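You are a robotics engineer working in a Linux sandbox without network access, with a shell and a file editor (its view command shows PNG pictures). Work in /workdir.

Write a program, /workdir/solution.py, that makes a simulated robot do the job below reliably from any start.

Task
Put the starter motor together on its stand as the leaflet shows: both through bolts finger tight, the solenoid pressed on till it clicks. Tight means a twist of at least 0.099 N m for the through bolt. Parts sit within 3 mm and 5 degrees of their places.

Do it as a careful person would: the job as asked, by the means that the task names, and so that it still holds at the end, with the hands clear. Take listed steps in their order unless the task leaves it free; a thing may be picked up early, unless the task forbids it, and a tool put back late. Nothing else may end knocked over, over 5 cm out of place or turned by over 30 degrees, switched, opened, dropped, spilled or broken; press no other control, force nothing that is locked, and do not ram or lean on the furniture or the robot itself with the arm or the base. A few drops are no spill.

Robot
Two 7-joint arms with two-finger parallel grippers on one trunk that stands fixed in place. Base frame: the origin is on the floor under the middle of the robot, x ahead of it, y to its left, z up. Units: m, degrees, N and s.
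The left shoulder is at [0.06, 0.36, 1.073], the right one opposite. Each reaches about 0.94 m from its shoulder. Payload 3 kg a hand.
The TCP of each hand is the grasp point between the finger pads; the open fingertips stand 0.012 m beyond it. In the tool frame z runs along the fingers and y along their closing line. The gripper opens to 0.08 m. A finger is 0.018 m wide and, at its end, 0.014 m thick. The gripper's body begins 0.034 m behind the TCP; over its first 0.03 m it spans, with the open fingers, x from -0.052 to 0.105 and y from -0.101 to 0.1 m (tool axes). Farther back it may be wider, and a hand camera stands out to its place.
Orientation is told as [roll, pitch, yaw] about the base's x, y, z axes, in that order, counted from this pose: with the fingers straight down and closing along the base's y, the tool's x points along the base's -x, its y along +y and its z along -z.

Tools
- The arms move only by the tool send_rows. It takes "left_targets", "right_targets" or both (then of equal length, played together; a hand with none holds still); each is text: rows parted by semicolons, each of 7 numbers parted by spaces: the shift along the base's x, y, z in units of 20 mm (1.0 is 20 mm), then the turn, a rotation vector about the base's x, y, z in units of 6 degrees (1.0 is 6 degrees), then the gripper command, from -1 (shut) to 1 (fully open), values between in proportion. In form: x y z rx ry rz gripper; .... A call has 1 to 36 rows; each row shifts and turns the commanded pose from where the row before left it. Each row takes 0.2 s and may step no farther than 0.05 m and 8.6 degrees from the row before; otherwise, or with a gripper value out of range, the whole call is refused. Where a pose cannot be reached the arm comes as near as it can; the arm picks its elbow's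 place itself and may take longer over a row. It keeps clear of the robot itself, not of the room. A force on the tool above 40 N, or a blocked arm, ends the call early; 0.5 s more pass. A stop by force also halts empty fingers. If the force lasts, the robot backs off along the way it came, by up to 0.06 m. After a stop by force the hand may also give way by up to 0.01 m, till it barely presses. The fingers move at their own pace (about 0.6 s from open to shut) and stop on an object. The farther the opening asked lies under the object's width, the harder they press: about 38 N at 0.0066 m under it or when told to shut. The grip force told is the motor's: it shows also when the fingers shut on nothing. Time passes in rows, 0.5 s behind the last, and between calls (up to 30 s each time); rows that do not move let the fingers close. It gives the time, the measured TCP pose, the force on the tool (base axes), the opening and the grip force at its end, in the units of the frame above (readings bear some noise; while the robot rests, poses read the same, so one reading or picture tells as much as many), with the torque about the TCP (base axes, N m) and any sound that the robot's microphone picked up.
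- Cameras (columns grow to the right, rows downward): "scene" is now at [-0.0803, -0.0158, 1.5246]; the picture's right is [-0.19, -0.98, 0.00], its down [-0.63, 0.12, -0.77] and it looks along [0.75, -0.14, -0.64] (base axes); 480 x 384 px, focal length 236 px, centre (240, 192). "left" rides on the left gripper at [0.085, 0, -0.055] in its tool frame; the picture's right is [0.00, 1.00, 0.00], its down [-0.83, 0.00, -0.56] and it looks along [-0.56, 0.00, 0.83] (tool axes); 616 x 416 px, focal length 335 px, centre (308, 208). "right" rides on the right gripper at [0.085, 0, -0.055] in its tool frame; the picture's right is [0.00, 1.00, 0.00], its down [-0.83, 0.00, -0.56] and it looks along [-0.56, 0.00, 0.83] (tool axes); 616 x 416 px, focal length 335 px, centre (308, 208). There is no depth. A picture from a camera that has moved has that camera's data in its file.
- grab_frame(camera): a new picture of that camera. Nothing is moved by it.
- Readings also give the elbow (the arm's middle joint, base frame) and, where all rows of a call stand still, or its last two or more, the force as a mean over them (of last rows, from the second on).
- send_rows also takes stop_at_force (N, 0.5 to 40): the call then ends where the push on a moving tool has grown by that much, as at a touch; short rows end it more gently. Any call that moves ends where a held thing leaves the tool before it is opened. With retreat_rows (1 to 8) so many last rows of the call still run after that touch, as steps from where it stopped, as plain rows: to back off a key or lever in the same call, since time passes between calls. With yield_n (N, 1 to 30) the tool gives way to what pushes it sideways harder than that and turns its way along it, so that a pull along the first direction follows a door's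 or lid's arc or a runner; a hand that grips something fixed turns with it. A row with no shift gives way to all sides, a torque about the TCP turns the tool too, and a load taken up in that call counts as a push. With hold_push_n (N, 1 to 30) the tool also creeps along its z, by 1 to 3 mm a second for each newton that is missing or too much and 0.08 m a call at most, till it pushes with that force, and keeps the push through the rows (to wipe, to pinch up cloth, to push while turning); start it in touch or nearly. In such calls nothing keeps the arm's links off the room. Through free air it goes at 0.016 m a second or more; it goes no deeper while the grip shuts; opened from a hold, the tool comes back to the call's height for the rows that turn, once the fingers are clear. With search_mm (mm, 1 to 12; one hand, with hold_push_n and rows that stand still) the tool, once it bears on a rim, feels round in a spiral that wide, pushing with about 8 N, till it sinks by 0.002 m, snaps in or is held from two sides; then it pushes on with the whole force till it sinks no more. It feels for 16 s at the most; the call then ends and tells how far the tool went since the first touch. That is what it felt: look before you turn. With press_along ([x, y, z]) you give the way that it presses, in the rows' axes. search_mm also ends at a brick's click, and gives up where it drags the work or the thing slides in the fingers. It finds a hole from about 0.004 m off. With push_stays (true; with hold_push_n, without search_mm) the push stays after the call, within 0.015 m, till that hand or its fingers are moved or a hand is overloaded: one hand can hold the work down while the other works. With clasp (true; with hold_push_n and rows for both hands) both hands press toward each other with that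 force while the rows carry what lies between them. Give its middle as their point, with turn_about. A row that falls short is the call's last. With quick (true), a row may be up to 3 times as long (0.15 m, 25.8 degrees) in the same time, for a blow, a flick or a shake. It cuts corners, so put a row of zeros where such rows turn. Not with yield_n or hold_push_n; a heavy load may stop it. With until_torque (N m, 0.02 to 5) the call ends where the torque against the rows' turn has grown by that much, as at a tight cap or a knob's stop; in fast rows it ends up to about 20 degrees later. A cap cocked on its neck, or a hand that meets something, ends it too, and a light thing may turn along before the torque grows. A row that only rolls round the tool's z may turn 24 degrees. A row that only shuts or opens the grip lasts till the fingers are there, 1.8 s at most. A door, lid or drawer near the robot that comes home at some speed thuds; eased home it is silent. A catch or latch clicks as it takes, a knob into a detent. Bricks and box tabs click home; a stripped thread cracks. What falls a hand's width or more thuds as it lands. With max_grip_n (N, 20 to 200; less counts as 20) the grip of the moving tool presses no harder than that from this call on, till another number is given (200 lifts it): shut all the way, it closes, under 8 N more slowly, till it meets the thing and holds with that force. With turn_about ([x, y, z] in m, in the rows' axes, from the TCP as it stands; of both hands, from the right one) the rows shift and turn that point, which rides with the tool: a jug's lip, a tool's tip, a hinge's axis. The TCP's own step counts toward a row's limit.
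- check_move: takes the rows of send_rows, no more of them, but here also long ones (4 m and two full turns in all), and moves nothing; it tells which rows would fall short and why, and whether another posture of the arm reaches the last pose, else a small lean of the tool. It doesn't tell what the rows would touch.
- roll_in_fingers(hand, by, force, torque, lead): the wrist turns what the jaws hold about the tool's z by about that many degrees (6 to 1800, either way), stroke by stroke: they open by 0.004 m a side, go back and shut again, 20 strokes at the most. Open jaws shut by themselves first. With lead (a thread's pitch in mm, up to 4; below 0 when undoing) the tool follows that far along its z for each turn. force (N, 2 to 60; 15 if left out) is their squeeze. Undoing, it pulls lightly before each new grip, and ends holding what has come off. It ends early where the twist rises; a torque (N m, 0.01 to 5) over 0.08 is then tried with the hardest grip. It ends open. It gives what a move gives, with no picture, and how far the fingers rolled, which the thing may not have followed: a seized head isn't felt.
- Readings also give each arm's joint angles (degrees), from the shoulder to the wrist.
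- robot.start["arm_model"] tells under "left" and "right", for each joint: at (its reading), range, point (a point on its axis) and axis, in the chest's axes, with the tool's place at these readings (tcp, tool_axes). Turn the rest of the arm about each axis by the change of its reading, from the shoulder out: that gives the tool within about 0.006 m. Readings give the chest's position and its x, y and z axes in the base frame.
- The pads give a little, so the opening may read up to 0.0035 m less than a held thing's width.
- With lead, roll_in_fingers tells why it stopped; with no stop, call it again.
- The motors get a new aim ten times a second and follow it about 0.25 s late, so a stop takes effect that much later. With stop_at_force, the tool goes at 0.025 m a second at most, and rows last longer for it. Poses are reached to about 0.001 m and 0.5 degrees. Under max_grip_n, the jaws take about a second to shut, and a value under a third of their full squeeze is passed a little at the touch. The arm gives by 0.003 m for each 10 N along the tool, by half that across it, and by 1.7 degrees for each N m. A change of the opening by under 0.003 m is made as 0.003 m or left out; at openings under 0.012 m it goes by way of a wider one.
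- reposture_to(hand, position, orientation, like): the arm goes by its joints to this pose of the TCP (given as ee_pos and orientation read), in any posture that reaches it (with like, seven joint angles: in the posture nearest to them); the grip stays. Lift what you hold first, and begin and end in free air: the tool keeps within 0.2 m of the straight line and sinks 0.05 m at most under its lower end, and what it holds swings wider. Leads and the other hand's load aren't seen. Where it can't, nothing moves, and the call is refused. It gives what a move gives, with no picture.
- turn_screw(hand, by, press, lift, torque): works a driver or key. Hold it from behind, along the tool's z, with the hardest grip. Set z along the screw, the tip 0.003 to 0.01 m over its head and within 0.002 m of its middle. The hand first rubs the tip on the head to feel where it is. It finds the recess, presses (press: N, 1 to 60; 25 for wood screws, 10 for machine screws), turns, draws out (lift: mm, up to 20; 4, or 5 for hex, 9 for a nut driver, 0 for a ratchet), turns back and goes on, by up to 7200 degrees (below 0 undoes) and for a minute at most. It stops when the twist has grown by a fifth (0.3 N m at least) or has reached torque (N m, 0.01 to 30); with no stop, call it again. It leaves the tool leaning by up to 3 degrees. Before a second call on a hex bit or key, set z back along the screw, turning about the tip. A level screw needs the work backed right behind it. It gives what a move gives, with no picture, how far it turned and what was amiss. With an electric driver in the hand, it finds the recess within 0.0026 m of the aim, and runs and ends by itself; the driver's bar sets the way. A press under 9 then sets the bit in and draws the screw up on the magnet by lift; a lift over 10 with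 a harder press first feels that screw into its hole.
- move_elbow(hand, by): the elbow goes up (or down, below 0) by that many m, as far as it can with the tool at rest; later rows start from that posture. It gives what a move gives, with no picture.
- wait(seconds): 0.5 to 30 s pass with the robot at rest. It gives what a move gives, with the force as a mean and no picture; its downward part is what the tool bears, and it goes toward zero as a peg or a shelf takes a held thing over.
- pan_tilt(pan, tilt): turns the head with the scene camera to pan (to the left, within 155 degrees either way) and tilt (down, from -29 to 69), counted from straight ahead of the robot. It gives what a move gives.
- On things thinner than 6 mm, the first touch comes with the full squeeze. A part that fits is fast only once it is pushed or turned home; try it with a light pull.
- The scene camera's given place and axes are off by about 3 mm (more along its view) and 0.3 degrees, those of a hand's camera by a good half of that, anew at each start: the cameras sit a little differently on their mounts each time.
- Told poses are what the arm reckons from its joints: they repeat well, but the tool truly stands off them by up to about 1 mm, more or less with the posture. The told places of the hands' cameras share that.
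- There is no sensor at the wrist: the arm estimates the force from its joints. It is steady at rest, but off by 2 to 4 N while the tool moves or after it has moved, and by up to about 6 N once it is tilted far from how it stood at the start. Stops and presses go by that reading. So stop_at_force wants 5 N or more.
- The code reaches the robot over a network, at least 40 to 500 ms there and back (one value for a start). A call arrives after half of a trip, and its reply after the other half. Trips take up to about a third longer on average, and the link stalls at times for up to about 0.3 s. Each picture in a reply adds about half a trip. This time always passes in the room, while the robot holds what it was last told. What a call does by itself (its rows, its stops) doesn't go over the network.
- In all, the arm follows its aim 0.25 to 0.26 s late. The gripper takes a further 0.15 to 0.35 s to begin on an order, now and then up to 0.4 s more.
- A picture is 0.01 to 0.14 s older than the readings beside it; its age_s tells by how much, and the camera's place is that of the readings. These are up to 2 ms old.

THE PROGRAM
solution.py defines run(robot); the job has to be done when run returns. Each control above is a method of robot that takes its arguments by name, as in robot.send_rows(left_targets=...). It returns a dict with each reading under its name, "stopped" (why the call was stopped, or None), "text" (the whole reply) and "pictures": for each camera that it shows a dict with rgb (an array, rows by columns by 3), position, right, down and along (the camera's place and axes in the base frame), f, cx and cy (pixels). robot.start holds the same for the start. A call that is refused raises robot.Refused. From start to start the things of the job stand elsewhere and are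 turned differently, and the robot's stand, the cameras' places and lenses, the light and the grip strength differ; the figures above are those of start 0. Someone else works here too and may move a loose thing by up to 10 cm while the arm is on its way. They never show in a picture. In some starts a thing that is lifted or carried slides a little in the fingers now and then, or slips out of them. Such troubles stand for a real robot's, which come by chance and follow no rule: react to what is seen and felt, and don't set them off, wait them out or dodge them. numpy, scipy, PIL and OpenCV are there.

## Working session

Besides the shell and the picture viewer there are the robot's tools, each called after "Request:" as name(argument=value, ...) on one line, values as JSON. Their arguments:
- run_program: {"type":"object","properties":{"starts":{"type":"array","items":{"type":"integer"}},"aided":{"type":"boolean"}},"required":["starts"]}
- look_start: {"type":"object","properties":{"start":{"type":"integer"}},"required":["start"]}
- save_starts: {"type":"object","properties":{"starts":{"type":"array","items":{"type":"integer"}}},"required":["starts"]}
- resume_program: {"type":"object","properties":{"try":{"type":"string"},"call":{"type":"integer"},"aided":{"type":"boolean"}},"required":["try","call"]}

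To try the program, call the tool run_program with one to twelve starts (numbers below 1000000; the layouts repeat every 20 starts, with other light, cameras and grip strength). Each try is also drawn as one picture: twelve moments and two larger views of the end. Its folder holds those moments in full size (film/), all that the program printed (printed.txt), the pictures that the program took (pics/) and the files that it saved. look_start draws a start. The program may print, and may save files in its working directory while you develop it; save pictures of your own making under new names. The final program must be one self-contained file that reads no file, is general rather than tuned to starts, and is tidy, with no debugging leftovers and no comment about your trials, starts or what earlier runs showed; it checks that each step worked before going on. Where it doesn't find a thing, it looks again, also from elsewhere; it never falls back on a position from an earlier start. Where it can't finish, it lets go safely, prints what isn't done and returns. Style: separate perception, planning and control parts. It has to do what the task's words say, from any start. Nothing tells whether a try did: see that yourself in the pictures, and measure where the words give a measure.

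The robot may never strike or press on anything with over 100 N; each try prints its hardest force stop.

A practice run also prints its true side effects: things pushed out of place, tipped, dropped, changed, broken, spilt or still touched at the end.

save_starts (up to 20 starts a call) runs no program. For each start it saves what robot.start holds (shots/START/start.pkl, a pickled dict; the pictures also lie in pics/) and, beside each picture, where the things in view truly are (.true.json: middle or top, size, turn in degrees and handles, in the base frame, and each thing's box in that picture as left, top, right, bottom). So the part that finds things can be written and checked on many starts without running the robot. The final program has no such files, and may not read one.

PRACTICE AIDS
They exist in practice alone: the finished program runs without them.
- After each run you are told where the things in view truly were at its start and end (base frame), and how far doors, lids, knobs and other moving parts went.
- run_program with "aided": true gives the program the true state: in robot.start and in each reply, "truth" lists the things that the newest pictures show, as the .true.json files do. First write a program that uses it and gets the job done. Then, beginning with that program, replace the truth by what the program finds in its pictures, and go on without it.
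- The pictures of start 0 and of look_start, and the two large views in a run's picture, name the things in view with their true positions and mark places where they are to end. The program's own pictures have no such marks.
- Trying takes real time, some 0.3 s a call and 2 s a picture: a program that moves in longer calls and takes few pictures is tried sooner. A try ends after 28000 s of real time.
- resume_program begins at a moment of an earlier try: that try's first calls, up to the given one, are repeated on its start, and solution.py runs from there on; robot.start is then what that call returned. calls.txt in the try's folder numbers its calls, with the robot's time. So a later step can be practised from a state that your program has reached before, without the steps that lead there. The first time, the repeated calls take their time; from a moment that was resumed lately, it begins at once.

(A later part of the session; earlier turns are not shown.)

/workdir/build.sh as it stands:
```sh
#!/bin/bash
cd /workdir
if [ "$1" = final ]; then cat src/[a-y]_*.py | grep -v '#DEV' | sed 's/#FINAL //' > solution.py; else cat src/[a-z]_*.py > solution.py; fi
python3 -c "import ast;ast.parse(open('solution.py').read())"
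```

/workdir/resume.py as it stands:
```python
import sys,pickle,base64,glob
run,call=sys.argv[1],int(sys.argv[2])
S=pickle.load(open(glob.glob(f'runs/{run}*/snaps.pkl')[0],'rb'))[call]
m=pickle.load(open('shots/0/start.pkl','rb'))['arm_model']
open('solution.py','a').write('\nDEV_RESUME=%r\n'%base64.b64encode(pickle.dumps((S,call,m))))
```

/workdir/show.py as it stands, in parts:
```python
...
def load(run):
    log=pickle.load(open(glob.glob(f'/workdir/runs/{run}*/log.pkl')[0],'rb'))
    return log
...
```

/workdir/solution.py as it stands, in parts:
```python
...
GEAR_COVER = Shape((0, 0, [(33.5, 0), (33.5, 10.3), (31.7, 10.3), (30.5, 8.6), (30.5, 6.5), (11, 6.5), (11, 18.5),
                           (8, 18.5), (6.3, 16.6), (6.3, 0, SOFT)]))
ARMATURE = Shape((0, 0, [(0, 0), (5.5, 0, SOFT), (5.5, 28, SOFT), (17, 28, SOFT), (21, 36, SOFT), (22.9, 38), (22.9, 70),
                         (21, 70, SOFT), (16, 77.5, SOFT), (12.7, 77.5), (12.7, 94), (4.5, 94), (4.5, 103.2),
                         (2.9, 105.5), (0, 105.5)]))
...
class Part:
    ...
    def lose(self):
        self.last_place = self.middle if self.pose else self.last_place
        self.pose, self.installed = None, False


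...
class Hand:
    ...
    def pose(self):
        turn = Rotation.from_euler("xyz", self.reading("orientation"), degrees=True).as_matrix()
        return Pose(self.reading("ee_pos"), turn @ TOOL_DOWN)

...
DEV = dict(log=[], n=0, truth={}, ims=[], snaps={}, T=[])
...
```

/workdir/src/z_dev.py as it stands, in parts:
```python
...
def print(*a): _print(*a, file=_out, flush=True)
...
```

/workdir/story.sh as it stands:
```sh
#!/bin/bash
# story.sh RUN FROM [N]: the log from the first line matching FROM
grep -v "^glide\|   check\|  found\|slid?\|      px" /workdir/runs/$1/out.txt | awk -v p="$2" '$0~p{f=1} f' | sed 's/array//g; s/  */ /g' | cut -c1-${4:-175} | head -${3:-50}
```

```bash
cd /workdir; grep -n "SNAP" runs/029_start16/out.txt; ./story.sh 029_start16 "planet" 60 | tail -60; python3 - <<'E'
import pickle
S=pickle.load(open('runs/029_start16/snaps.pkl','rb'))
print(S.keys())
for i,(p,inst,r) in enumerate(S[167]['parts']): print(i, None if p is None else p[0].round(4), inst, r)
E
```

```text
10:SNAP at call 12 real 47
57:SNAP at call 46 real 148
80:SNAP at call 65 real 182
110:SNAP at call 93 real 234
206:SNAP at call 167 real 344
251:SNAP at call 200 real 410
282:SNAP at call 223 real 458
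===== planet carrier 127.0
plan planet carrier tilt 0 left pick [860.5 60.4 831.2] [ 0.35 -0.27 -0.9 ] swing -17 w 41.5 place [ 770.5 -119.9 867.6] [ 0.35 -0.27 -0.9 ] swing -4 cost 77 real 187
 fit 23 yaw planet carrier moved [-0.4 0. 0.3] [-0. -0. 0.1] sup 0.85/473 at [860.2 60.4 745.3] yaw 0.3
 fit 24 hover planet carrier moved [ 0. 0.1 -0. ] [-0.1 -0. -0. ] sup 0.80/289 at [860.2 60.5 745.2] yaw 0.3
grip [-0.2 0.1 -0.4] 41.5 0.0406 33.5 [ 0.9 -0.9 3.1]
 fit 25 held planet carrier moved [ 0.3 -0.2 -0. ] [0.1 0. 0. ] sup 0.72/398 at [ 770.3 -120.4 871.7] yaw -0.1
 fit 25 base ring gear moved [ 0.3 0.5 -0.5] [-0. -0. -0.] sup 0.82/259 at [ 770.8 -119.4 826.6] yaw -0.2
 fit 26 held planet carrier moved [ 0.1 -0. -0. ] [0. 0. 0.] sup 0.73/398 at [ 771.1 -119.4 855.9] yaw 8.0
down False [ 0.1 -0.7 0.2] [-2.5 0.2 -0.3] 0.0406
 TRUTH planet carrier [0.771, -0.12, 0.826] [0.781, 0.872] yaw -82.0 tilt 0
 fit 27 seated colour 0.73 planet carrier moved [ 0. -0.4 1.1] [-0.1 -0.2 -0.3] sup 0.76/104 at [ 771.1 -119.9 759.5] yaw 7.5
 TRUTH planet carrier [0.771, -0.12, 0.804] [0.759, 0.85] yaw -83.0 tilt 0
 fit 29 yaw planet carrier moved [ 0. -0.1 -0.5] [-0. -0. -0.] sup 0.71/159 at [ 771.1 -119.9 759. ] yaw 7.5
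SNAP at call 93 real 234
===== planet gear 179.6
plan planet gear tilt 0 left pick [609.1 -79.3 762.5] [ 0.3 -0.23 -0.93] swing 1 w 17.0 place [ 762.8 -109.1 867.5] [ 0.3 -0.23 -0.93] swing -4 cost 78 real 240
 fit 31 hover planet gear moved [-0.5 -0.1 0.1] [-0. -0. 0.] sup 0.64/118 at [608.6 -79.4 740.1] yaw -0.0
grip [ 0.1 -0. -0.4] 17.0 0.015 33.0 [0. 1.3 1.5]
 fit 32 held planet gear moved [-0. -0.1 0.2] [-0.1 -0.1 -0. ] sup 0.68/106 at [ 761.8 -108.8 889.8] yaw -0.0
 fit 32 base planet carrier moved [ 0.1 -0.4 0.2] [-0. 0. -0.3] sup 0.70/98 at [ 771.2 -120.3 759.2] yaw 7.2
 fit 33 held planet gear moved [-0.1 -0. 0. ] [0. 0.2 0. ] sup 0.66/106 at [ 762.5 -108.9 855.6] yaw -0.0
 fit 34 held planet gear moved [-0.1 -0. 0. ] [-0. 0.1 0. ] sup 0.69/106 at [ 762.5 -109. 855.7] yaw -0.0
down False [-0.5 0. -0.5] [-2.5 -0.8 0.4] 0.015
 TRUTH planet gear [0.762, -0.109, 0.851] [0.844, 0.858] yaw -104.0 tilt 1
 carrier misturn -7.4
 fit 35 seated colour 0.83 planet gear moved [-0.4 0.3 -0.5] [ 0. -0. 0.] sup 0.56/56 at [ 764. -108.1 835.7] yaw -7.4
 TRUTH planet carrier [0.771, -0.12, 0.804] [0.759, 0.85] yaw -86.0 tilt 0
 TRUTH planet gear [0.763, -0.108, 0.842] [0.836, 0.849] yaw -104.0 tilt 0
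===== planet gear 209.6
plan planet gear tilt 0 right pick [ 634.3 -249.8 762.5] [ 0.32 0.19 -0.93] swing 19 w 17.0 place [ 764.3 -132.1 867.7] [ 0.23 0.3 -0.93] swing 35 cost 102 real 283
 fit 37 hover planet gear moved [-0.2 -0.3 0.1] [0. 0. 0.] sup 0.61/118 at [ 634.2 -250. 740.1] yaw -0.0
grip [-0.1 -0.4 -0.1] 17.0 0.015 32.6 [-1.8 -0.5 0.7]
 fit 38 held planet gear moved [ 0.1 -0.2 0.2] [-0.6 0.4 -0. ] sup 0.66/104 at [ 764.4 -132.6 890.7] yaw 22.3
 fit 38 base planet carrier moved [ 0.1 1.2 -0. ] [-0. 0. 0.2] sup 0.52/65 at [ 771.3 -119.1 759.2] yaw 0.0
 fit 39 held planet gear moved [-1.5 -1.8 -2.5] [-12.9 10. 0.1] sup 0.77/98 at [ 761.8 -134.8 853.9] yaw 22.4
 fit 40 held planet gear moved [-0.2 0.1 -0.1] [-0.2 0.3 -0. ] sup 0.65/74 at [ 764.6 -130.5 856.2] yaw 22.3
down True [0.1 1. 4.5] [-2. -0.7 -0.2] 0.0143
 TRUTH planet gear [0.763, -0.108, 0.842] [0.836, 0.849] yaw -104.0 tilt 0
 TRUTH planet gear [0.766, -0.128, 0.856] [0.849, 0.863] yaw -60.0 tilt 1
down True [1.2 0.3 4.2] [-1.8 -0.9 0. ] 0.0141
 TRUTH planet gear [0.763, -0.108, 0.842] [0.836, 0.849] yaw -104.0 tilt 0
 TRUTH planet gear [0.767, -0.129, 0.855] [0.847, 0.863] yaw -60.0 tilt 8
 TEXT ['stopped in row 2 (right hand): the held thing left the tool; the commanded pose is now the measured one']
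planet gear: it slipped out of the fingers; trying again.
SETBACK at call 140 [('left', ([ 499.6, 449.5, 1049.4]), 0.0796), ('right', ([ 762.6, -134.6, 872.7]), 0.0)]
 TRUTH planet gear [0.763, -0.107, 0.843] [0.836, 0.849] yaw -110.0 tilt 0
 TRUTH planet gear [0.766, -0.129, 0.85] [0.84, 0.86] yaw -32.0 tilt 32
 TRUTH planet gear [0.679, -0.273, 0.746] [0.74, 0.753] yaw -124.0 tilt 0
===== planet gear 250.9
 fit 43 seated colour 0.63 planet gear moved [ 0.1 -0.3 3.9] [ 0. -0.1 -0. ] sup 0.36/168 at [ 764.6 -131.2 840.1] yaw -0.2
plan planet gear tilt 0 right pick [ 679.2 -273.1 762.7] [ 0.31 0.31 -0.9 ] swing 37 w 17.0 place [ 785. -119.1 867.9] [ 0.44 0. -0.9 ] swing -18 cost 111 real 324
 fit 47 hover planet gear moved [-0.2 -0.1 -0. ] [-0. 0. -0.] sup 0.53/122 at [ 679. -273.2 740. ] yaw -0.0
grip [ 0.1 0.2 -0.4] 17.0 0.0153 32.6 [-2.2 -1.5 -0.9]
 fit 48 held planet gear moved [-0.1 0.3 0.1] [0.1 0.6 0. ] sup 0.73/110 at [ 785.5 -119.1 890.6] yaw -45.0
 fit 48 base planet carrier moved [ 0.1 1.8 -0. ] [ 0. 0. -0.3] sup 0.44/56 at [ 771.4 -117.3 759.2] yaw -0.3
 fit 49 held planet gear moved [-0.1 -0.2 0. ] [-0.1 0.4 -0. ] sup 0.68/108 at [ 785. -118. 856.4] yaw -45.1
down False [ 0.2 0.1 -0.2] [-1.1 -1.2 1.5] 0.0153
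 TRUTH planet gear [0.763, -0.107, 0.843] [0.836, 0.849] yaw -110.0 tilt 0
 TRUTH planet gear [0.766, -0.13, 0.85] [0.84, 0.86] yaw -32.0 tilt 31
 TRUTH planet gear [0.785, -0.117, 0.851] [0.844, 0.858] yaw -169.0 tilt 1
dict_keys([12, 46, 65, 93, 167, 200, 223])
0 [ 0.7706 -0.1199  0.8274] True 0.0
1 [ 0.7703 -0.1205  0.7796] True 0.0
2 [ 0.7708 -0.1194  0.8266] True 0.0
3 [ 0.7714 -0.1173  0.7592] True 0.03
4 [ 0.7845 -0.1172  0.8375] True 0.0
5 [ 0.764  -0.1081  0.8357] True 0.0
6 [ 0.7646 -0.1312  0.8401] True 0.0
7 [0.7712 0.1735 0.7402] False 0.0
8 [0.8616 0.1407 0.7449] False 0.03
9 [ 0.7549 -0.2624  0.7396] False 0.0
10 [0.7566 0.0596 0.7398] False 0.0
11 [ 0.6562 -0.4188  0.7406] False 0.0
12 [ 0.8621 -0.3607  0.745 ] False 0.015
13 [ 0.8608 -0.4158  0.7451] False 0.015
14 [ 0.8616 -0.3056  0.745 ] False 0.015
15 [ 0.6704 -0.1868  0.7401] False 0.0
```

```bash
cd /workdir && cat src/d_planning.py
```

```text
# =============================================================================
# Planning
# =============================================================================

ARM_REACH = 0.712
WRIST_BACK, WRIST_OFFSET = 0.207, 0.088
FULL_OPENING = 0.08
JAW_MARGIN, RELEASE_MARGIN = 0.014, 0.01
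HOVER, STANDOFF = 0.05, 0.13
LOOKOUT_HEIGHT = 0.24
ELBOW_ROOM, HAND_SPAN = 0.003, 0.16
HEADINGS = np.arange(-180.0, 180.0, 7.5)
LEANS = (0.0, 6.0, 12.0, 17.0, 22.0, 26.0, 30.0, 34.0, 38.0, 42.0)
BACKWARD_LEANS = (-10.0, -20.0, -30.0)
FREE_LEANS = (-55.0, -45.0, -35.0, -20.0, 0.0, 15.0, 25.0, 35.0)
TOP_GRIP_TILT = 35.0

# Palm, camera, its bracket and wrist as boxes in the tool frame.
BODY_BOXES = MM * np.array([[[-52, -103, -64], [24, 103, -34]], [[-52, -103, -105], [31, 103, -60]],
                            [[72, -17, -80], [105, 17, -47]], [[24, -17, -85], [72, 17, -55]],
                            [[-50, -50, -250], [50, 50, -105]]])


def box_surface(low, high, spacing):
    axes = [np.linspace(a, b, max(2, int(np.ceil((b - a) / spacing)) + 1)) for a, b in zip(low, high)]
    points = np.stack(np.meshgrid(*axes), -1).reshape(-1, 3)
    return points[(np.isclose(points, low) | np.isclose(points, high)).sum(1) >= 1]


BODY_POINTS = np.concatenate([box_surface(*box, 0.018) for box in BODY_BOXES])
FINGER_POINTS = np.concatenate([box_surface(low + MM, high - MM, 0.009) for low, high in FINGER_BOXES])


def hand_points(opening):
    finger = FINGER_POINTS + [0.0, min(opening, FULL_OPENING) / 2, 0.0]
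    return np.concatenate([BODY_POINTS, finger, finger * [1, -1, 1]])


def hand_gap(points, opening, retreat=0.0):
    """How near points in the tool frame come to the hand as it draws back so far; below 0 inside it."""
    boxes = np.concatenate([BODY_BOXES, FINGER_BOXES + [0.0, min(opening, FULL_OPENING) / 2, 0.0]])
    folded = np.stack([points[:, 0], np.abs(points[:, 1]), points[:, 2]])
    low, high = (boxes[:, 0] - UP * retreat).T[..., None], boxes[:, 1].T[..., None]
    return float(np.maximum(low - folded[:, None], folded[:, None] - high).max(0).min())


def stretch(shoulder, tool):
    """The distance from shoulder to wrist that a tool pose needs."""
    arm = tool.local(shoulder) + [0.0, 0.0, WRIST_BACK]
    return float(np.hypot(np.hypot(arm[0], arm[1]) - WRIST_OFFSET, arm[2]))


def swing(shoulder, tool):
    """How far the wrist is wound from where the camera looks away from the shoulder."""
    return wrap(Pose(R=tool.R @ TOOL_DOWN).yaw - bearing(tool.p - shoulder))


class Obstacles:
    """What is known on the bench, but for some parts, as upright columns with rounded boxes for footprints."""

    def __init__(self, bench, *without):
        self.columns = []
        housing = bench.housing.pose
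        self.add((0.0, 0.0), bench.table if housing else 0.0, half=(2.0, 2.0))
        for x, y, half_x, half_y, top in STAND_PLATES if housing else ():
            centre = housing.apply([x, y, top])
            self.add(centre, centre[2], half=(half_x, half_y), yaw=housing.yaw)
        for part in bench.known(*without):
            (self.add_standing if part.pose.tilt < STANDING_TILT else self.add_fallen)(part.shape, part.pose)
        self.columns = np.array(self.columns)

    def add(self, centre, top, radius=0.0, half=(0.0, 0.0), yaw=0.0):
        self.columns.append((centre[0], centre[1], *half, np.radians(yaw), radius, top))

    def add_standing(self, shape, pose):
        corners = shape.faces[:, :4]
        for x, y, radius, z in corners:
            same = (corners[:, 0] == x) & (corners[:, 1] == y)
            if (same & (corners[:, 2] >= radius) & (corners[:, 3] >= z)).sum() == 1:
                centre = pose.apply([x, y, z])
                self.add(centre, centre[2] + radius * np.sin(np.radians(pose.tilt)), radius)

    def add_fallen(self, shape, pose):
        points = pose.apply(shape.skin)
        points = points[np.argsort(-points[:, 2])]
        for point in points[np.unique(np.rint(points[:, :2] / 0.01), axis=0, return_index=True)[1]]:
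            self.add(point, point[2], 0.006)

    def gaps(self, points):
        """For each point and column: the distance beside the column and the height over it."""
        x, y, half_x, half_y, yaw, radius, top = self.columns.T
        dx, dy = points[:, :1] - x, points[:, 1:2] - y
        beside = np.hypot(np.maximum(np.abs(dx * np.cos(yaw) + dy * np.sin(yaw)) - half_x, 0),
                          np.maximum(np.abs(dy * np.cos(yaw) - dx * np.sin(yaw)) - half_y, 0)) - radius
        return beside, points[:, 2:] - top

    def low(self, points):
        return points[points[:, 2] < self.columns[:, -1].max() + 0.03]

    def clearances(self, points):
        """How near the points come to each column, up to 3 cm."""
        return np.maximum(*self.gaps(self.low(points))).min(0, initial=0.03)

    def lift_needed(self, points, margin):
        beside, over = self.gaps(self.low(points))
        return float(np.where(beside < margin, margin - over, 0.0).max(initial=0.0))


def stance_cost(hand, tool, rise, points, obstacles, least_room=0.0):
    """How unfavourable a tool pose is, with the way down to it from `rise` above."""
    reach = max(stretch(hand.shoulder, tool.raised(height)) for height in (0.0, rise))
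    wound = swing(hand.shoulder, tool) * np.sign(hand.shoulder[1])
    if reach > ARM_REACH or not -150 < wound < 112:
        return np.inf
    room = obstacles.clearances(tool.apply(points))
    if room.min() < least_room:
        return np.inf
    crowding = 4000 * np.maximum(0.008 - room, 0.0) + 150 * (0.03 - room)
    return 0.004 * wound ** 2 + 1000 * max(reach - 0.695, 0.0) + crowding.sum()


# ---- Lookouts and routes ----------------------------------------------------

def stand_lookouts(wide):
    """Tool poses high over the bench, from which to look for the stand."""
    places = [(0.56, y, 1.13) for y in (0.4, 0.1, -0.2, -0.5)] if wide else [(0.6, y, 1.06) for y in (0.12, -0.1, -0.32)]
    return [Pose(place, tool_attitude(0.0, -10.0)) for place in places]


def lookout(bench, x, y, heading=0.0):
    return Pose([x, y, bench.table + LOOKOUT_HEIGHT], tool_attitude(heading, -15.0))


def bench_lookouts(bench, wide):
    """Tool poses from which to look for parts; the wide ones look from the sides and farther out."""
    if wide:
        stances = [(0.6, 0.42, 0), (0.56, 0.2, 0), (0.74, 0.3, -50), (0.58, -0.05, 0), (0.76, -0.3, 50), (0.56, -0.3, 0),
                   (0.66, -0.45, 0)]
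    else:
        stances = [(0.62, 0.22, 0), (0.72, 0.22, 0), (0.72, 0.0, 0), (0.62, 0.0, 0), (0.62, -0.22, 0), (0.72, -0.22, 0)]
    return [lookout(bench, x, bench.housing.pose.p[1] + y, heading) for x, y, heading in stances]


def close_lookout(place, distance, hand, turn, obstacles):
    """A tool pose from which the hand's camera sees a place from nearby, as steeply as the arm's reach allows."""
    tools = []
    for lean in (0.0, 10.0, 20.0, 30.0):
        tool = Pose(place, tool_attitude(bearing(place - hand.shoulder) + turn, lean)) @ Pose([0.01, 0.0, -distance])
        tools.append(tool.raised(obstacles.lift_needed(tool.apply(hand_points(FULL_OPENING)), 0.03)))
    return min(tools, key=lambda tool: max(stretch(hand.shoulder, tool), ARM_REACH))


def between(start, goal, share):
    turn = rotation(share * rotation_vector(goal.R @ start.R.T))
    return Pose(start.p + share * (goal.p - start.p), turn @ start.R)


def sweep(start, goal, shoulder, count):
    """Tool poses along the straight way from start to goal, turning the way that the wrist can follow."""
    first, last = (bearing(pose.p - shoulder) + swing(shoulder, pose) for pose in (start, goal))
    aligned = Pose(goal.p, about_z(first - last) @ goal.R)
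    poses = {share: between(start, aligned, share) for share in np.linspace(0.0, 1.0, count + 1)}
    return [pose.turned(about_z(share * (last - first)), pose.p) for share, pose in poses.items()]


def plan_route(start, goal, shoulder, points, obstacles, laden):
    """Waypoints up, across and down that keep the given points of the hand clear; a load is carried low."""
    rough = sweep(start, goal, shoulder, 4)
    angle = sum(np.linalg.norm(rotation_vector(b.R @ a.R.T)) for a, b in zip(rough, rough[1:]))
    count = int(max(np.linalg.norm(goal.p - start.p) / 0.035, angle / 8.0)) + 1
    way = sweep(start, goal, shoulder, 3 * count)
    if laden:
        way = [start] + [pose.raised(min(start.p[2], goal.p[2]) - pose.p[2]) for pose in way[1:-1]] + [goal]
    lifts = np.array([obstacles.lift_needed(pose.apply(points), 0.018 if laden else 0.03) for pose in way])
    needed = np.where(lifts > 0, lifts + [pose.p[2] for pose in way], 0.0)
    heights = np.array([max(way[i].p[2], needed[max(i - 3, 0):i + 4].max()) for i in range(0, len(way), 3)])
    heights = np.minimum(np.maximum.accumulate(heights), np.maximum.accumulate(heights[::-1])[::-1])
    return [pose.raised(height - pose.p[2]) for pose, height in zip(way[::3], heights)] + [goal]


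# ---- Standing parts ---------------------------------------------------------

@dataclass
class Transfer:
    """One carry of a part.

    The hand closes across `width` in the tool pose `pick`, having come from the
    direction `back`, and carries the part to the tool pose `place`. That is the
    part's seat, unless it is put `aside` on the table or handed `onward`.
    """
    part: Part
    hand: "Hand"
    pick: Pose
    back: np.ndarray
    width: float
    cost: float
    place: Pose = None
    aside: bool = False
    onward: "Transfer" = None

    @property
    def held(self):
        return self.pick.inverse() @ self.part.pose

    def following(self, before, after):
        """The same transfer for a part that has turned out to be a little off its expected pose."""
        pivot = UP * before.local(self.pick.p)[2]
        turn = aligning(before.R[:, 2], after.R[:, 2])
        pick = self.pick.turned(turn, before.apply(pivot)).shifted(after.apply(pivot) - before.apply(pivot))
        return replace(self, pick=pick, back=turn @ self.back)

    def grips_like(self, other):
        return (self.hand is other.hand and np.linalg.norm(self.pick.p - other.pick.p) < 0.015
                and np.linalg.norm(self.pick.R - other.pick.R) < 0.2)

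    def outline(self):
        """Tool poses along the whole way of the hand, from where it is."""
        stops = [self.hand.aim, self.pick.shifted(self.back * HOVER), self.pick, self.place.raised(HOVER), self.place]
        return [pose for start, goal in zip(stops, stops[1:]) for pose in sweep(start, goal, self.hand.shoulder, 4)[1:]]


def cheapest(plans):
    return sorted((plan for plan in plans if np.isfinite(plan.cost)), key=lambda plan: plan.cost)


def top_grip(part, place, heading, lean):
    """The tool pose that grips the part from its top when it stands at `place`."""
    tips_under_tcp = 0.012 * np.cos(np.radians(lean)) + 0.009 * abs(np.sin(np.radians(lean)))
    return Pose(place.apply(UP * (part.tips + tips_under_tcp)), aligning(UP, place.R[:, 2]) @ tool_attitude(heading, lean))


def top_grip_costs(part, place, rise, hand, lean, obstacles, least_room=0.0, turn=0.0):
    """The cost of the top grip on the part at `place`, for each of the headings."""
    points = hand_points(part.width + JAW_MARGIN)
    return np.array([stance_cost(hand, top_grip(part, place, heading + turn, lean), rise, points, obstacles, least_room)
                     for heading in HEADINGS])


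def rise_over_seat(part):
    """How far over the place where it is let go a part is first held up for a look."""
    return max(part.entry - part.short + 0.02, 0.045)


def plan_carries(part, release, rise, hands, obstacles, least_room, leans):
    """Ways to take the part by its top and bring it to the pose in which it is let go, the best first."""
    turn = wrap(release.yaw - part.pose.yaw, part.shape.period) if part.keyed else 0.0
    plans = []
    for hand, lean in product(hands, leans):
        picks = top_grip_costs(part, part.pose, HOVER, hand, lean, obstacles, least_room)
        if np.isfinite(picks.min()):
            costs = picks[:, None] + top_grip_costs(part, release, rise, hand, lean, obstacles, turn=turn) + abs(lean)
            if part.keyed:
                further = np.abs(wrap(HEADINGS[:, None] - HEADINGS))
                costs += np.where(np.abs(wrap(further, part.shape.period)) > 1.0, np.inf, 3 * further)
            first, last = HEADINGS[list(np.unravel_index(costs.argmin(), costs.shape))]
            plans.append(Transfer(part, hand, top_grip(part, part.pose, first, lean), part.pose.R[:, 2], part.width,
                                  costs.min(), top_grip(part, release, last + turn, lean)))
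    return cheapest(plans)


def plan_installs(part, bench, hands, obstacles, least_room=ELBOW_ROOM):
    if part.pose.tilt > TOP_GRIP_TILT:
        return []
    release = bench.seat(part).raised(part.short)
    return plan_carries(part, release, rise_over_seat(part), hands, obstacles, least_room, LEANS)


def plan_nudges(part, bench, hands):
    """Ways to set the shut fingertips just over the top of a part as it would stand in its seat."""
    seated = replace(part, pose=bench.seat(part), tips=part.shape.height + 3 * MM, width=0.0)
    return plan_carries(seated, seated.pose, HOVER, hands, Obstacles(bench, part), 0.0, LEANS)


def free_spots(part, bench, obstacles, near, avoid):
    """A few places on the bare table with room for the part, near one point and away from another."""
    places = bench.clear_table
    beside, over = obstacles.gaps(places)
    room = np.where(over < -MM, beside, 1.0).min(1) - part.shape.radius
    merits = (1.0 + np.minimum(room, 0.07) + np.minimum(np.linalg.norm(places - avoid, axis=1) - 0.2, 0.0)
              - 0.1 * np.linalg.norm(places - near, axis=1) + np.minimum(places[:, 0] - places[:, 0].min() - 0.05, 0.0))
    return [place for place, _ in best_places(np.where(room > 0.025, merits, 0.0), places, 4, 0.06)]


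def plan_asides(part, spot, bench, hands, obstacles):
    """Ways to take a standing part by its top and stand it on the spot."""
    if part.rack or part.pose.tilt > TOP_GRIP_TILT:
        return []
    plans = plan_carries(part, upright(spot, part.pose.yaw), HOVER, hands, obstacles, ELBOW_ROOM, LEANS + BACKWARD_LEANS)
    return [replace(plan, aside=True) for plan in plans]


# ---- Fallen parts -----------------------------------------------------------

def hand_fits(part, tool, width):
    """Whether the open hand can come down round the part, close across `width` and draw back again."""
    skin = tool.local(part.pose.apply(part.shape.skin))
    descent = np.concatenate([skin - depth * tool.R[2] for depth in (0.0, 0.012, 0.024, 0.04)])
    return (hand_gap(skin, width) > -1.2 * MM and hand_gap(skin, width + RELEASE_MARGIN, STANDOFF) > MM
            and hand_gap(descent, width + JAW_MARGIN) > 2 * MM)


def side_grip(part, attitude, height, obstacles):
    """The grip across the part's axis at some height, as (tool, width, cost); None if the hand does not fit."""
    axis_points, girths = part.shape.girths
    tool = Pose(part.pose.apply(UP * height), attitude).advanced(-3.5 * MM)
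    for _ in range(2):
        on_pad = tool.local(part.pose.apply(axis_points)) - UP * 3.5 * MM
        widths = girths[(np.abs(on_pad[:, 0]) < 8.5 * MM) & (np.abs(on_pad[:, 2]) < 7.5 * MM)]
        width = widths.max(initial=0.0)
        contact = (widths > width - 1.2 * MM).sum()
        if contact < 3:
            return None
        tool = tool.raised(obstacles.lift_needed(tool.apply(hand_points(width + JAW_MARGIN)), 2.5 * MM))
    cost = 150 / contact + 400 * abs(height - part.shape.middle[2]) + 60 * abs(attitude[2, 1])
    return (tool, width, cost) if hand_fits(part, tool, width) else None


def end_grip(part, attitude, obstacles):
    """The grip on the two ends of a part that lies on its side, in the same form."""
    skin = (part.pose.apply(part.shape.skin) - part.middle) @ attitude
    near_axis = skin[np.hypot(skin[:, 0], skin[:, 2]) < 0.014, 1]
    if not len(near_axis) or np.ptp(near_axis) > FULL_OPENING - JAW_MARGIN:
        return None
    width = np.ptp(near_axis)
    tool = Pose(part.middle + attitude[:, 1] * (near_axis.max() - width / 2), attitude).advanced(-3.5 * MM)
    lift = obstacles.lift_needed(tool.apply(hand_points(width + JAW_MARGIN)), 2.5 * MM)
    return (tool.raised(lift), width, 60.0) if lift < 8 * MM and hand_fits(part, tool.raised(lift), width) else None


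def plan_side_grips(part, hands, obstacles):
    """Ways to close the jaws on the part as it lies, the best first."""
    axis = part.pose.R[:, 2]
    level = unit(np.cross(axis, UP + [1e-3, 0.0, 0.0]))
    closings = [rotation(axis * turn) @ level for turn in HEADINGS[::4]]
    heights = np.linspace(-5 * MM, part.shape.height + 5 * MM, 12)
    grips = []
    for closing, lean in product((option for option in closings if abs(option[2]) < 0.52), FREE_LEANS):
        attitude = tool_attitude(bearing(closing) - 90.0, lean)
        grips += [(lean, side_grip(part, aligning(attitude[:, 1], closing) @ attitude, height, obstacles)) for height in heights]
    if abs(axis[2]) < 0.35:
        grips += [(lean, end_grip(part, tool_attitude(bearing(axis) + side, lean), obstacles))
                  for side, lean in product((-90.0, 90.0), FREE_LEANS)]
    plans = []
    for hand, (lean, (tool, width, cost)) in product(hands, (entry for entry in grips if entry[1])):
        cost += stance_cost(hand, tool, HOVER, hand_points(width + JAW_MARGIN), obstacles, 2 * MM) + 0.2 * abs(lean)
        plans.append(Transfer(part, hand, tool, UP, width, cost))
    return cheapest(plans)


def varied(plans, count):
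    """The first plans, leaving out those that take the part much as an earlier one does."""
    kept = []
    for plan in plans:
        if len(kept) < count and not any(plan.grips_like(other) for other in kept):
            kept.append(plan)
    return kept


def release_lean(grip, tilt, tolerance):
    """The tool's lean in which the gripped part meets the table nearest to a tilt, as (cost, lean)."""
    shape, held = grip.part.shape, grip.held
    skin, points = held.apply(shape.skin), hand_points(grip.width + RELEASE_MARGIN)
    options = [(np.inf, 0.0)]
    for lean in np.arange(-65.0, 46.0, 5.0):
        attitude = tool_attitude(0.0, lean)
        reached = Pose(R=attitude @ held.R).tilt
        miss = min(abs(reached - tilt), abs(180 - reached - tilt) if shape in REVERSIBLE else np.inf)
        if miss <= tolerance and (points @ attitude[2]).min() > (skin @ attitude[2]).min() + 2.5 * MM:
            options.append((60 * miss / tolerance + 0.2 * abs(lean), lean))
    return min(options)


def plan_set_downs(grips, spots, obstacles, tilt, tolerance):
    """Ways to put a gripped part on one of the spots with about the given tilt, the best first."""
    leans = {id(grip): release_lean(grip, tilt, tolerance) for grip in grips}
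    plans = []
    for grip in varied((grip for grip in grips if np.isfinite(leans[id(grip)][0])), 24):
        (cost, lean), shape, held = leans[id(grip)], grip.part.shape, grip.held
        points = hand_points(grip.width + RELEASE_MARGIN)
        points = np.concatenate([points, points - UP * 0.03, held.apply(shape.skin) + 5 * MM * tool_attitude(0.0, lean)[2]])
        options = []
        for spot, heading in product(spots, HEADINGS[::2]):
            pose = Pose(R=tool_attitude(heading, lean)) @ held
            place = Pose(spot - [*pose.apply(shape.middle)[:2], pose.apply(shape.skin)[:, 2].min()], tool_attitude(heading, lean))
            total = grip.cost + cost + stance_cost(grip.hand, place, HOVER, points, obstacles, 2 * MM)
            options.append(replace(grip, place=place, cost=total + 50 * flat_distance(spot, grip.pick.p), aside=True))
        plans += cheapest(options)[:1]
    return cheapest(plans)


def righting_tilt(shape):
    """The tilt from which a part that is let go on the table safely rocks upright."""
    toppling = np.degrees(np.arctan2(shape.girths[1][:3].max(), shape.height))
    return min(toppling - 14.0, 30.0)


def meeting_pose(giver, taker, relative, place, points, obstacles):
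    """The giver's tool pose for a hand-over with the taker's tool at `relative` to it, as (cost, pose)."""
    facing = aligning(unit(relative.R[:, 2] - UP), np.array([0.0, np.sign(giver.shoulder[1]), 0.0]))
    options = [(np.inf, None)]
    for pitch in HEADINGS[::2]:
        tool = Pose(place, rotation([0.0, pitch, 0.0]) @ facing)
        tools = {giver: tool, taker: tool @ relative}
        if all(pose.R[2, 2] < 0.1 and pose.R[0, 2] > -0.1 for pose in tools.values()):
            options.append((sum(stance_cost(hand, pose, 0.0, points, obstacles, 0.015) for hand, pose in tools.items()), tool))
    return min(options, key=lambda option: option[0])


def plan_landings(part, release, rise, hand, obstacles, aside):
    """Top grips on the part as it lies now with which the hand could bring it to `release`."""
    plans = []
    for lean in LEANS[::2] + BACKWARD_LEANS[1:2]:
        costs = top_grip_costs(part, release, rise, hand, lean, obstacles) + 0.3 * abs(lean)
        for turn in HEADINGS[::2]:
            misfit = np.abs(wrap(HEADINGS - release.yaw - turn, part.shape.period)) if part.keyed and not aside else 0.0
            allowed = np.where(misfit < 4.0, costs, np.inf)
            plans.append(Transfer(part, hand, part.pose @ top_grip(part, Pose(), turn, lean), UP, part.width, allowed.min(),
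                                  top_grip(part, release, HEADINGS[allowed.argmin()], lean), aside))
    return cheapest(plans)


def plan_hand_overs(grips, spots, bench, hands, obstacles):
    """Ways to pass the part to the other hand, which takes it by its top and stands it on a spot or in its seat."""
    part, plans = grips[0].part, []
    meeting = np.array([0.63, np.mean([hand.shoulder[1] for hand in hands]), bench.table + 0.2])
    for giver, taker in (hands, hands[::-1]):
        if part.rack:
            landings = plan_landings(part, bench.seat(part).raised(part.short), rise_over_seat(part), taker, obstacles, False)
        else:
            spot = min(spots, key=lambda option: flat_distance(option, taker.shoulder))
            landings = plan_landings(part, upright(spot), HOVER, taker, obstacles, True)
        for grip in varied((grip for grip in grips if grip.hand is giver), 14):
            options = []
            for landing in landings:
                relative = grip.pick.inverse() @ landing.pick
                gap = hand_gap(relative.local(hand_points(grip.width)), part.width + JAW_MARGIN, STANDOFF)
                if gap > 4 * MM:
                    gap = min(gap, hand_gap(relative.apply(hand_points(part.width)), grip.width + RELEASE_MARGIN, STANDOFF))
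                if gap > 4 * MM:
                    cost, place = meeting_pose(giver, taker, relative, meeting, hand_points(FULL_OPENING), obstacles)
                    if place:
                        onward = replace(landing, pick=place @ relative, back=-place.R @ relative.R[:, 2])
                        cost += grip.cost + landing.cost + 5000 * max(0.015 - gap, 0.0)
                        options.append(replace(grip, place=place, cost=cost, onward=onward))
            plans += cheapest(options)[:1]
    return cheapest(plans)


# ---- What to do next --------------------------------------------------------

def plan_own_steps(part, bench, hands, *without):
    """Transfers of the part that bring it nearer to its seat, the most promising first."""
    obstacles = Obstacles(bench, part, *without)
    yield from plan_installs(part, bench, hands, obstacles)[:3]
    spots = free_spots(part, bench, obstacles, part.pose.p, bench.housing.pose.p)
    for spot in spots:
        plans = plan_asides(part, spot, bench, hands, obstacles)[:1]
        if plans and plan_installs(replace(part, pose=upright(spot, part.pose.yaw)), bench, hands, obstacles):
            yield from plans
    grips = plan_side_grips(part, hands, obstacles) if part.pose.tilt > STANDING_TILT else []
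    if grips and spots:
        if not part.rack:
            yield from plan_set_downs(grips, spots, obstacles, 0.0, righting_tilt(part.shape))[:8]
        yield from plan_hand_overs(grips, spots, bench, hands, obstacles)[:8]
        spots = free_spots(part, bench, obstacles, bench.housing.pose.p * [0.8, 0.5, 1.0], part.pose.p)
        yield from plan_set_downs(grips, spots, obstacles, part.pose.tilt, 30.0)[:8]


def plan_clearing(other, avoid, bench, hands):
    """Transfers that take a part out of the way."""
    obstacles = Obstacles(bench, other)
    spots = [spot for spot in free_spots(other, bench, obstacles, other.pose.p, avoid)
             if flat_distance(spot, avoid) > flat_distance(other.middle, avoid) + 0.03]
    for spot in spots:
        yield from plan_asides(other, spot, bench, hands, obstacles)[:1]
    if spots and other.pose.tilt > STANDING_TILT:
        yield from plan_set_downs(plan_side_grips(other, hands, obstacles), spots, obstacles, other.pose.tilt, 30.0)[:4]


def plan_steps(parts, bench, hands):
    """Transfers toward installing any one of the parts, or toward making room for that; the most promising first."""
    yield from cheapest(plan for part in parts for plan in plan_installs(part, bench, hands, Obstacles(bench, part))[:1])
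    for part in parts:
        yield from plan_own_steps(part, bench, hands)
    part = parts[0]
    ends = (part.middle, bench.seat(part).p)
    crowd = [(other, min(ends, key=lambda end: flat_distance(end, other.middle))) for other in bench.loose()
             if other is not part and (not other.rack or other.pose.tilt > STANDING_TILT)]
    crowd = sorted((entry for entry in crowd if flat_distance(entry[0].middle, entry[1]) < HAND_SPAN),
                   key=lambda entry: flat_distance(entry[0].middle, entry[1]))[:4]
    for other, end in crowd:
        if any(plan_own_steps(part, bench, hands, other)):
            yield from plan_clearing(other, end, bench, hands)
    yield from plan_installs(part, bench, hands, Obstacles(bench, part), least_room=0.0)[:3]
    for other, end in crowd:
        yield from plan_clearing(other, end, bench, hands)
```

```bash
cd /workdir && ./build.sh && python3 resume.py 029_start16 167 && cat >> solution.py <<'E'
DEV_SKIP = True
DEV_UNTIL = ARMATURE
_res0 = _resumed
def _resumed(job, robot):
    _res0(job, robot)
    p = job.bench.parts[5]
    print('hook', p.name, p.pose.p)
    p.lose()
    p.installed = False
E
grep -n "def lose" -A8 src/*.py; grep -n "def astray" -B1 -A4 src/*.py; grep -n "^def leaflet" -A32 src/*.py
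```

```text
src/b_tparts.py:122:    def lose(self):
src/b_tparts.py-123-        self.last_place = self.middle if self.pose else self.last_place
src/b_tparts.py-124-        self.pose, self.installed = None, False
src/b_tparts.py-125-
src/b_tparts.py-126-
src/b_tparts.py-127-def leaflet():
src/b_tparts.py-128-    """The housing and the parts that go on it, in the leaflet's order."""
src/b_tparts.py-129-    def part(name, shape, base, width, tips, seat, entry, short=0.0, rack=0.0, keyed=False):
src/b_tparts.py-130-        return Part(name, shape, MM * width, MM * tips, base, MM * np.array(seat, float), MM * entry, MM * short,
src/b_tparts.py-114-    @property
src/b_tparts.py:115:    def astray(self):
src/b_tparts.py-116-        return self.last_place is not None
src/b_tparts.py-117-
src/b_tparts.py-118-    @property
src/b_tparts.py-119-    def middle(self):
src/b_tparts.py:127:def leaflet():
src/b_tparts.py-128-    """The housing and the parts that go on it, in the leaflet's order."""
src/b_tparts.py-129-    def part(name, shape, base, width, tips, seat, entry, short=0.0, rack=0.0, keyed=False):
src/b_tparts.py-130-        return Part(name, shape, MM * width, MM * tips, base, MM * np.array(seat, float), MM * entry, MM * short,
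src/b_tparts.py-131-                    keyed, MM * rack)
src/b_tparts.py-132-
src/b_tparts.py-133-    housing = Part("nose housing", HOUSING, installed=True)
src/b_tparts.py-134-    pinion = part("pinion drive", PINION, housing, 26, 39.5, (0, 0, -48), 52, short=14)
src/b_tparts.py-135-    ring = part("ring gear", RING, housing, 60, 11, (0, 0, -1), 5)
src/b_tparts.py-136-    carrier = part("planet carrier", CARRIER, ring, 41.5, 71.5, (0, 0, -68.2), 93, short=22.5, rack=30, keyed=True)
src/b_tparts.py-137-    # A planet is aimed a little inside its pin: the pin's point guides it, whereas the ring's rim would stop it.
src/b_tparts.py-138-    planets = [part("planet gear", PLANET, carrier, 17, 8, (x, y, 77), 16, short=9) for x, y, _ in around(PIN_CIRCLE - 0.6, 3, ())]
src/b_tparts.py-139-    gear_cover = part("gear cover", GEAR_COVER, ring, 22, 11.3, (0, 0, 21), 5)
src/b_tparts.py-140-    armature = part("armature", ARMATURE, gear_cover, 25.4, 79.5, (0, 0, -9.7), 29, rack=30)
src/b_tparts.py-141-    yoke = part("field yoke", YOKE, gear_cover, 60, 54, (0, 0, 5.3), 90)
src/b_tparts.py-142-    brushes = part("brush holder", BRUSH_HOLDER, yoke, 46, 8.5, (0, 0, 64.4), 26, keyed=True)
src/b_tparts.py-143-    end_cover = part("end cover", END_COVER, brushes, 22, 21.5, (0, 0, 7), 18, keyed=True)
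src/b_tparts.py-144-    bolts = [part("through bolt", BOLT, end_cover, 13, 127, (x, 0, -96), 121.5, short=0.4, rack=15) for x in (BOLT_CIRCLE, -BOLT_CIRCLE)]
src/b_tparts.py-145-    plunger = part("solenoid plunger", PLUNGER, housing, 20, 32, (0, SOLENOID_OFFSET, -17), 22, rack=15)
src/b_tparts.py-146-    solenoid = part("solenoid", SOLENOID, housing, 42, 42, (0, SOLENOID_OFFSET, -1), 37, keyed=True)
src/b_tparts.py-147-    return housing, [pinion, ring, carrier, *planets, gear_cover, armature, yoke, brushes, end_cover, *bolts,
src/b_tparts.py-148-                     plunger, solenoid]
```

Request:
resume_program(try="029_start16", call=167, aided=true)

```text
start 16: the program ran to its end; ended at 374 s after 47 calls; force stops 0; side effects: none; picture: runs/030_start16/film.png
truly, at the start (base frame, m): pinion drive middle [0.653, 0.049, 0.763], turned -119.0 degrees; ring gear middle [0.629, 0.169, 0.752], turned -74.0 degrees; planet carrier middle [0.86, 0.06, 0.79], turned -90.0 degrees; planet gear middle [0.608, -0.079, 0.746], turned -104.0 degrees; planet gear middle [0.634, -0.25, 0.746], turned -82.0 degrees; planet gear middle [0.679, -0.273, 0.746], turned -124.0 degrees; gear cover middle [0.77, 0.173, 0.749], turned -72.0 degrees; armature middle [0.86, 0.14, 0.798], turned -90.0 degrees; field yoke middle [0.754, -0.262, 0.774], turned -85.0 degrees; brush holder middle [0.756, 0.059, 0.748], turned -98.0 degrees; end cover middle [0.656, -0.419, 0.755], turned -88.0 degrees; solenoid plunger middle [0.86, -0.305, 0.77], turned -90.0 degrees; through bolt middle [0.857, -0.36, 0.812], turned -90.0 degrees; through bolt middle [0.863, -0.415, 0.812], turned -90.0 degrees; solenoid middle [0.67, -0.187, 0.777], turned -80.0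 degrees; starter nose housing middle [0.77, -0.142, 0.79], turned -90.0 degrees
truly, at the end (base frame, m): ring gear middle [0.771, -0.119, 0.838], turned -104.0 degrees; gear cover middle [0.771, -0.119, 0.856], turned -87.0 degrees; armature middle [0.86, 0.14, 0.798], turned -90.0 degrees; field yoke middle [0.754, -0.262, 0.774], turned -85.0 degrees; brush holder middle [0.756, 0.059, 0.748], turned -98.0 degrees; end cover middle [0.656, -0.419, 0.755], turned -88.0 degrees; solenoid plunger middle [0.86, -0.305, 0.77], turned -90.0 degrees; through bolt middle [0.857, -0.36, 0.812], turned -90.0 degrees; through bolt middle [0.863, -0.415, 0.812], turned -90.0 degrees; solenoid middle [0.67, -0.187, 0.777], turned -80.0 degrees
```

```bash
cd /workdir && grep -v "^glide" runs/030_start16/out.txt | cut -c1-220
```

```text
hook planet gear [ 0.76457474 -0.13117157  0.84011334]
SNAP at call 167 real 0
===== planet gear 290.2
  fit 0 seated colour 0.67 planet gear moved [-0.2 -0.1  5. ] [-0.  -0.1  0. ] sup 0.29/168 at [ 764.3 -129.1  841.2] yaw -0.2
   near seat [(array([ 0.4, -4. ,  8.5]), 32, 0.66, np.float64(0.54)), (array([ 0.2, -4. ,  8.8]), 33, 0.62, np.float64(0.51)), (array([ 0.2, -4. ,  8.7]), 32, 0.6, np.float64(0.49)), (array([ 0.4, -4. ,  8.5]), 32, 0.65
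   check right every row is in reach
plan planet gear tilt 32 right pick [ 770.7 -122.2  864.1] [ 0.03  0.02 -1.  ] swing 42 w 17.0 place [ 764.5 -129.   868.2] [ 0.34  0.44 -0.83] swing 34 cost 280   real 19
  fit 4 hover planet gear moved [-0.2  0.4 -0. ] [ 0.   0.  -0.2] sup 0.54/116 at [ 764.7 -132.6  844.6] yaw 1.3
grip [ 0.1 -0.6  0.1] 17.0 0.0153 32.9 [-0.4 -1.3  1. ]
   slid? 0.68 0.79 [-1.5 -1.6  0.7] [-3.   2.4  0. ]
      px 4.1 1.6
  fit 5 held planet gear moved [ 0.4 -0.1 -0.3] [ 0.1 -0.2  0. ] sup 0.68/115 at [ 765.6 -129.2  890.2] yaw -6.2
  fit 5 base planet carrier moved [ 1.  -2.4  0. ] [-0.  -0.   0.1] sup 0.46/28 at [ 772.4 -119.7  759.2] yaw -0.3
   slid? 0.67 0.73 [-1.4 -1.9  0.8] [-3.4  2.6  0. ]
      px 4.4 1.7
  fit 6 held planet gear moved [-0.1  0.2 -0. ] [ 0.2 -0.  -0. ] sup 0.67/115 at [ 765.4 -131.1  856.3] yaw -6.1
down False [-0.4  0.1  0.2] [ 0.  -2.9  0.5] 0.0153
  TRUTH planet gear [0.763, -0.107, 0.843] [0.836, 0.849] yaw -109.0 tilt 0
  TRUTH planet gear [0.765, -0.132, 0.852] [0.845, 0.858] yaw -40.0 tilt 1
  TRUTH planet gear [0.786, -0.117, 0.843] [0.836, 0.849] yaw -169.0 tilt 0
  fit 7 seated colour 0.81 planet gear moved [-0.2 -0.5  0.3] [ 0.1 -0.1 -0. ] sup 0.54/60 at [ 765.4 -132.   836.5] yaw -6.2
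  TRUTH planet carrier [0.771, -0.119, 0.804] [0.759, 0.85] yaw -84.0 tilt 0
  TRUTH planet gear [0.763, -0.107, 0.842] [0.836, 0.849] yaw -109.0 tilt 0
  TRUTH planet gear [0.765, -0.132, 0.843] [0.836, 0.849] yaw -40.0 tilt 0
  TRUTH planet gear [0.786, -0.117, 0.842] [0.836, 0.849] yaw -169.0 tilt 0
SNAP at call 192 real 49
===== gear cover 331.6
   check left every row is in reach
plan gear cover tilt 0 left pick [771.2 173.5 766.2] [ 0.42 -0.11 -0.9 ] swing -0 w 22.0 place [ 770.8 -119.4  873.6] [ 0.38 -0.22 -0.9 ] swing 4 cost 61   real 54
  fit 9 hover gear cover moved [-0.5 -0.5  0.5] [ 0. -0. -0.] sup 0.76/994 at [770.7 173.  740.6] yaw -0.0
grip [ 0.4 -0.5 -0.2] 22.0 0.0211 33.3 [1.3 0.7 3.5]
   slid? 0.63 0.64 [-0.1  0.   0. ] [0. 0. 0.]
      px 0.1 0.0
  fit 10 held gear cover moved [-0.1 -0.3  0.2] [0.2 0.2 0. ] sup 0.63/721 at [ 770.4 -118.4  892.8] yaw -14.9
  fit 10 base ring gear moved [0.3 0.5 0. ] [0. 0. 0.] sup 0.81/227 at [ 771.1 -118.9  826.6] yaw -0.2
   slid? 0.63 0.63 [0. 0. 0.] [-0. -0.  0.]
      px 0.0 0.0
  fit 11 held gear cover moved [ 0.1 -0.1 -0. ] [-0.  -0.1 -0. ] sup 0.63/720 at [ 771.4 -118.7  856.8] yaw -14.9
down True [ 0.6  0.1 -0.4] [-0.4 -0.3  4.3] 0.0211
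  TRUTH gear cover [0.771, -0.119, 0.856] [0.846, 0.866] yaw -87.0 tilt 0
  fit 12 seated colour 0.76 gear cover moved [ 0.6 -0.2 -0.1] [-0.  -0.3 -0. ] sup 0.76/994 at [ 771.7 -119.1  847.5] yaw -14.9
  TRUTH gear cover [0.771, -0.119, 0.856] [0.846, 0.866] yaw -87.0 tilt 0
SNAP at call 212 real 91
Not done: armature not in place, field yoke not in place, brush holder not in place, end cover not in place, through bolt not in place, through bolt not in place, solenoid plunger not in place, solenoid not in place, thr
END real 96 calls 214 views 13
```

```bash
cd /workdir && cat >> solution.py <<'E'
_steps = plan_steps
def plan_steps(parts, bench, hands):
    if 'withheld' not in DEV:
        DEV['withheld'] = 1
        return []
    return _steps(parts, bench, hands)
DEV_UNTIL = GEAR_COVER
E
```

```text
(no output)
```

Request:
resume_program(try="029_start16", call=167, aided=true)

```text
start 16: the program ran to its end; ended at 326 s after 17 calls; force stops 0; side effects: none; picture: runs/031_start16/film.png
truly, at the start (base frame, m): pinion drive middle [0.653, 0.049, 0.763], turned -119.0 degrees; ring gear middle [0.629, 0.169, 0.752], turned -74.0 degrees; planet carrier middle [0.86, 0.06, 0.79], turned -90.0 degrees; planet gear middle [0.608, -0.079, 0.746], turned -104.0 degrees; planet gear middle [0.634, -0.25, 0.746], turned -82.0 degrees; planet gear middle [0.679, -0.273, 0.746], turned -124.0 degrees; gear cover middle [0.77, 0.173, 0.749], turned -72.0 degrees; armature middle [0.86, 0.14, 0.798], turned -90.0 degrees; field yoke middle [0.754, -0.262, 0.774], turned -85.0 degrees; brush holder middle [0.756, 0.059, 0.748], turned -98.0 degrees; end cover middle [0.656, -0.419, 0.755], turned -88.0 degrees; solenoid plunger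 middle [0.86, -0.305, 0.77], turned -90.0 degrees; through bolt middle [0.857, -0.36, 0.812], turned -90.0 degrees; through bolt middle [0.863, -0.415, 0.812], turned -90.0 degrees; solenoid middle [0.67, -0.187, 0.777], turned -80.0 degrees; starter nose housing middle [0.77, -0.142, 0.79], turned -90.0 degrees
truly, at the end (base frame, m): ring gear middle [0.771, -0.119, 0.838], turned -104.0 degrees; planet carrier middle [0.771, -0.119, 0.804], turned -84.0 degrees; planet gear middle [0.763, -0.107, 0.842], turned -109.0 degrees; planet gear middle [0.765, -0.132, 0.842], turned -35.0 degrees; planet gear middle [0.786, -0.117, 0.842], turned -169.0 degrees; gear cover middle [0.77, 0.173, 0.749], turned -72.0 degrees; armature middle [0.86, 0.14, 0.798], turned -90.0 degrees; field yoke middle [0.754, -0.262, 0.774], turned -85.0 degrees; brush holder middle [0.756, 0.059, 0.748], turned -98.0 degrees; end cover middle [0.656, -0.419, 0.755], turned -88.0 degrees; solenoid plunger middle [0.86, -0.305, 0.77], turned -90.0 degrees; through bolt middle [0.857, -0.36, 0.812], turned -90.0 degrees; through bolt middle [0.863, -0.415, 0.812], turned -90.0 degrees; solenoid middle [0.67, -0.187, 0.777], turned -80.0 degrees
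```

```bash
cd /workdir && grep -v "^glide" runs/031_start16/out.txt | cut -c1-220; ./build.sh && cat >> solution.py <<'E'
DEV_SKIP = True
DEV_TWIST = 8
DEV_UNTIL = ARMATURE
E
```

```text
hook planet gear [ 0.76457474 -0.13117157  0.84011334]
SNAP at call 167 real 0
===== planet gear 290.2
  fit 0 seated colour 0.58 planet gear moved [ 0.7 -1.  -2.7] [ 0. -0. -0.] sup 0.37/130 at [ 765.2 -130.1  833.5] yaw -0.2
   near seat [(array([ 0.1, -4. ,  9.1]), 32, 0.66, np.float64(0.53)), (array([ 0.1, -4.1,  9.1]), 33, 0.68, np.float64(0.55)), (array([ 0.1, -4. ,  9. ]), 32, 0.69, np.float64(0.56)), (array([ 0.2, -4. ,  9. ]), 32, 0.6
plan planet gear tilt 0 right pick [ 764.5 -129.   866.7] [ 0.19  0.32 -0.93] swing 42 w 0.0 place [ 764.5 -129.   866.7] [ 0.19  0.32 -0.93] swing 42 cost 217   real 10
nudged [-0.1 -0.4  5.9] [-1.8  0.6 -0.5]
  fit 3 seated colour 0.73 planet gear moved [-0.3 -2.1  1.7] [ 0.1  0.  -0. ] sup 0.35/166 at [ 764.2 -131.1  837.9] yaw -0.2
planet gear: it was caught over its seat and has been pressed on; trying again.
SETBACK at call 182 [('left', array([ 499.8,  449.5, 1049.4]), 0.0796), ('right', array([ 760.4, -138.3,  939.3]), 0.08)]
  TRUTH planet gear [0.763, -0.107, 0.842] [0.836, 0.849] yaw -109.0 tilt 0
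  TRUTH planet gear [0.765, -0.132, 0.842] [0.836, 0.849] yaw -35.0 tilt 0
  TRUTH planet gear [0.786, -0.117, 0.842] [0.836, 0.849] yaw -169.0 tilt 0
SNAP at call 182 real 29
Not done: gear cover not in place, armature not in place, field yoke not in place, brush holder not in place, end cover not in place, through bolt not in place, through bolt not in place, solenoid plunger not in place, s
END real 33 calls 184 views 6
```

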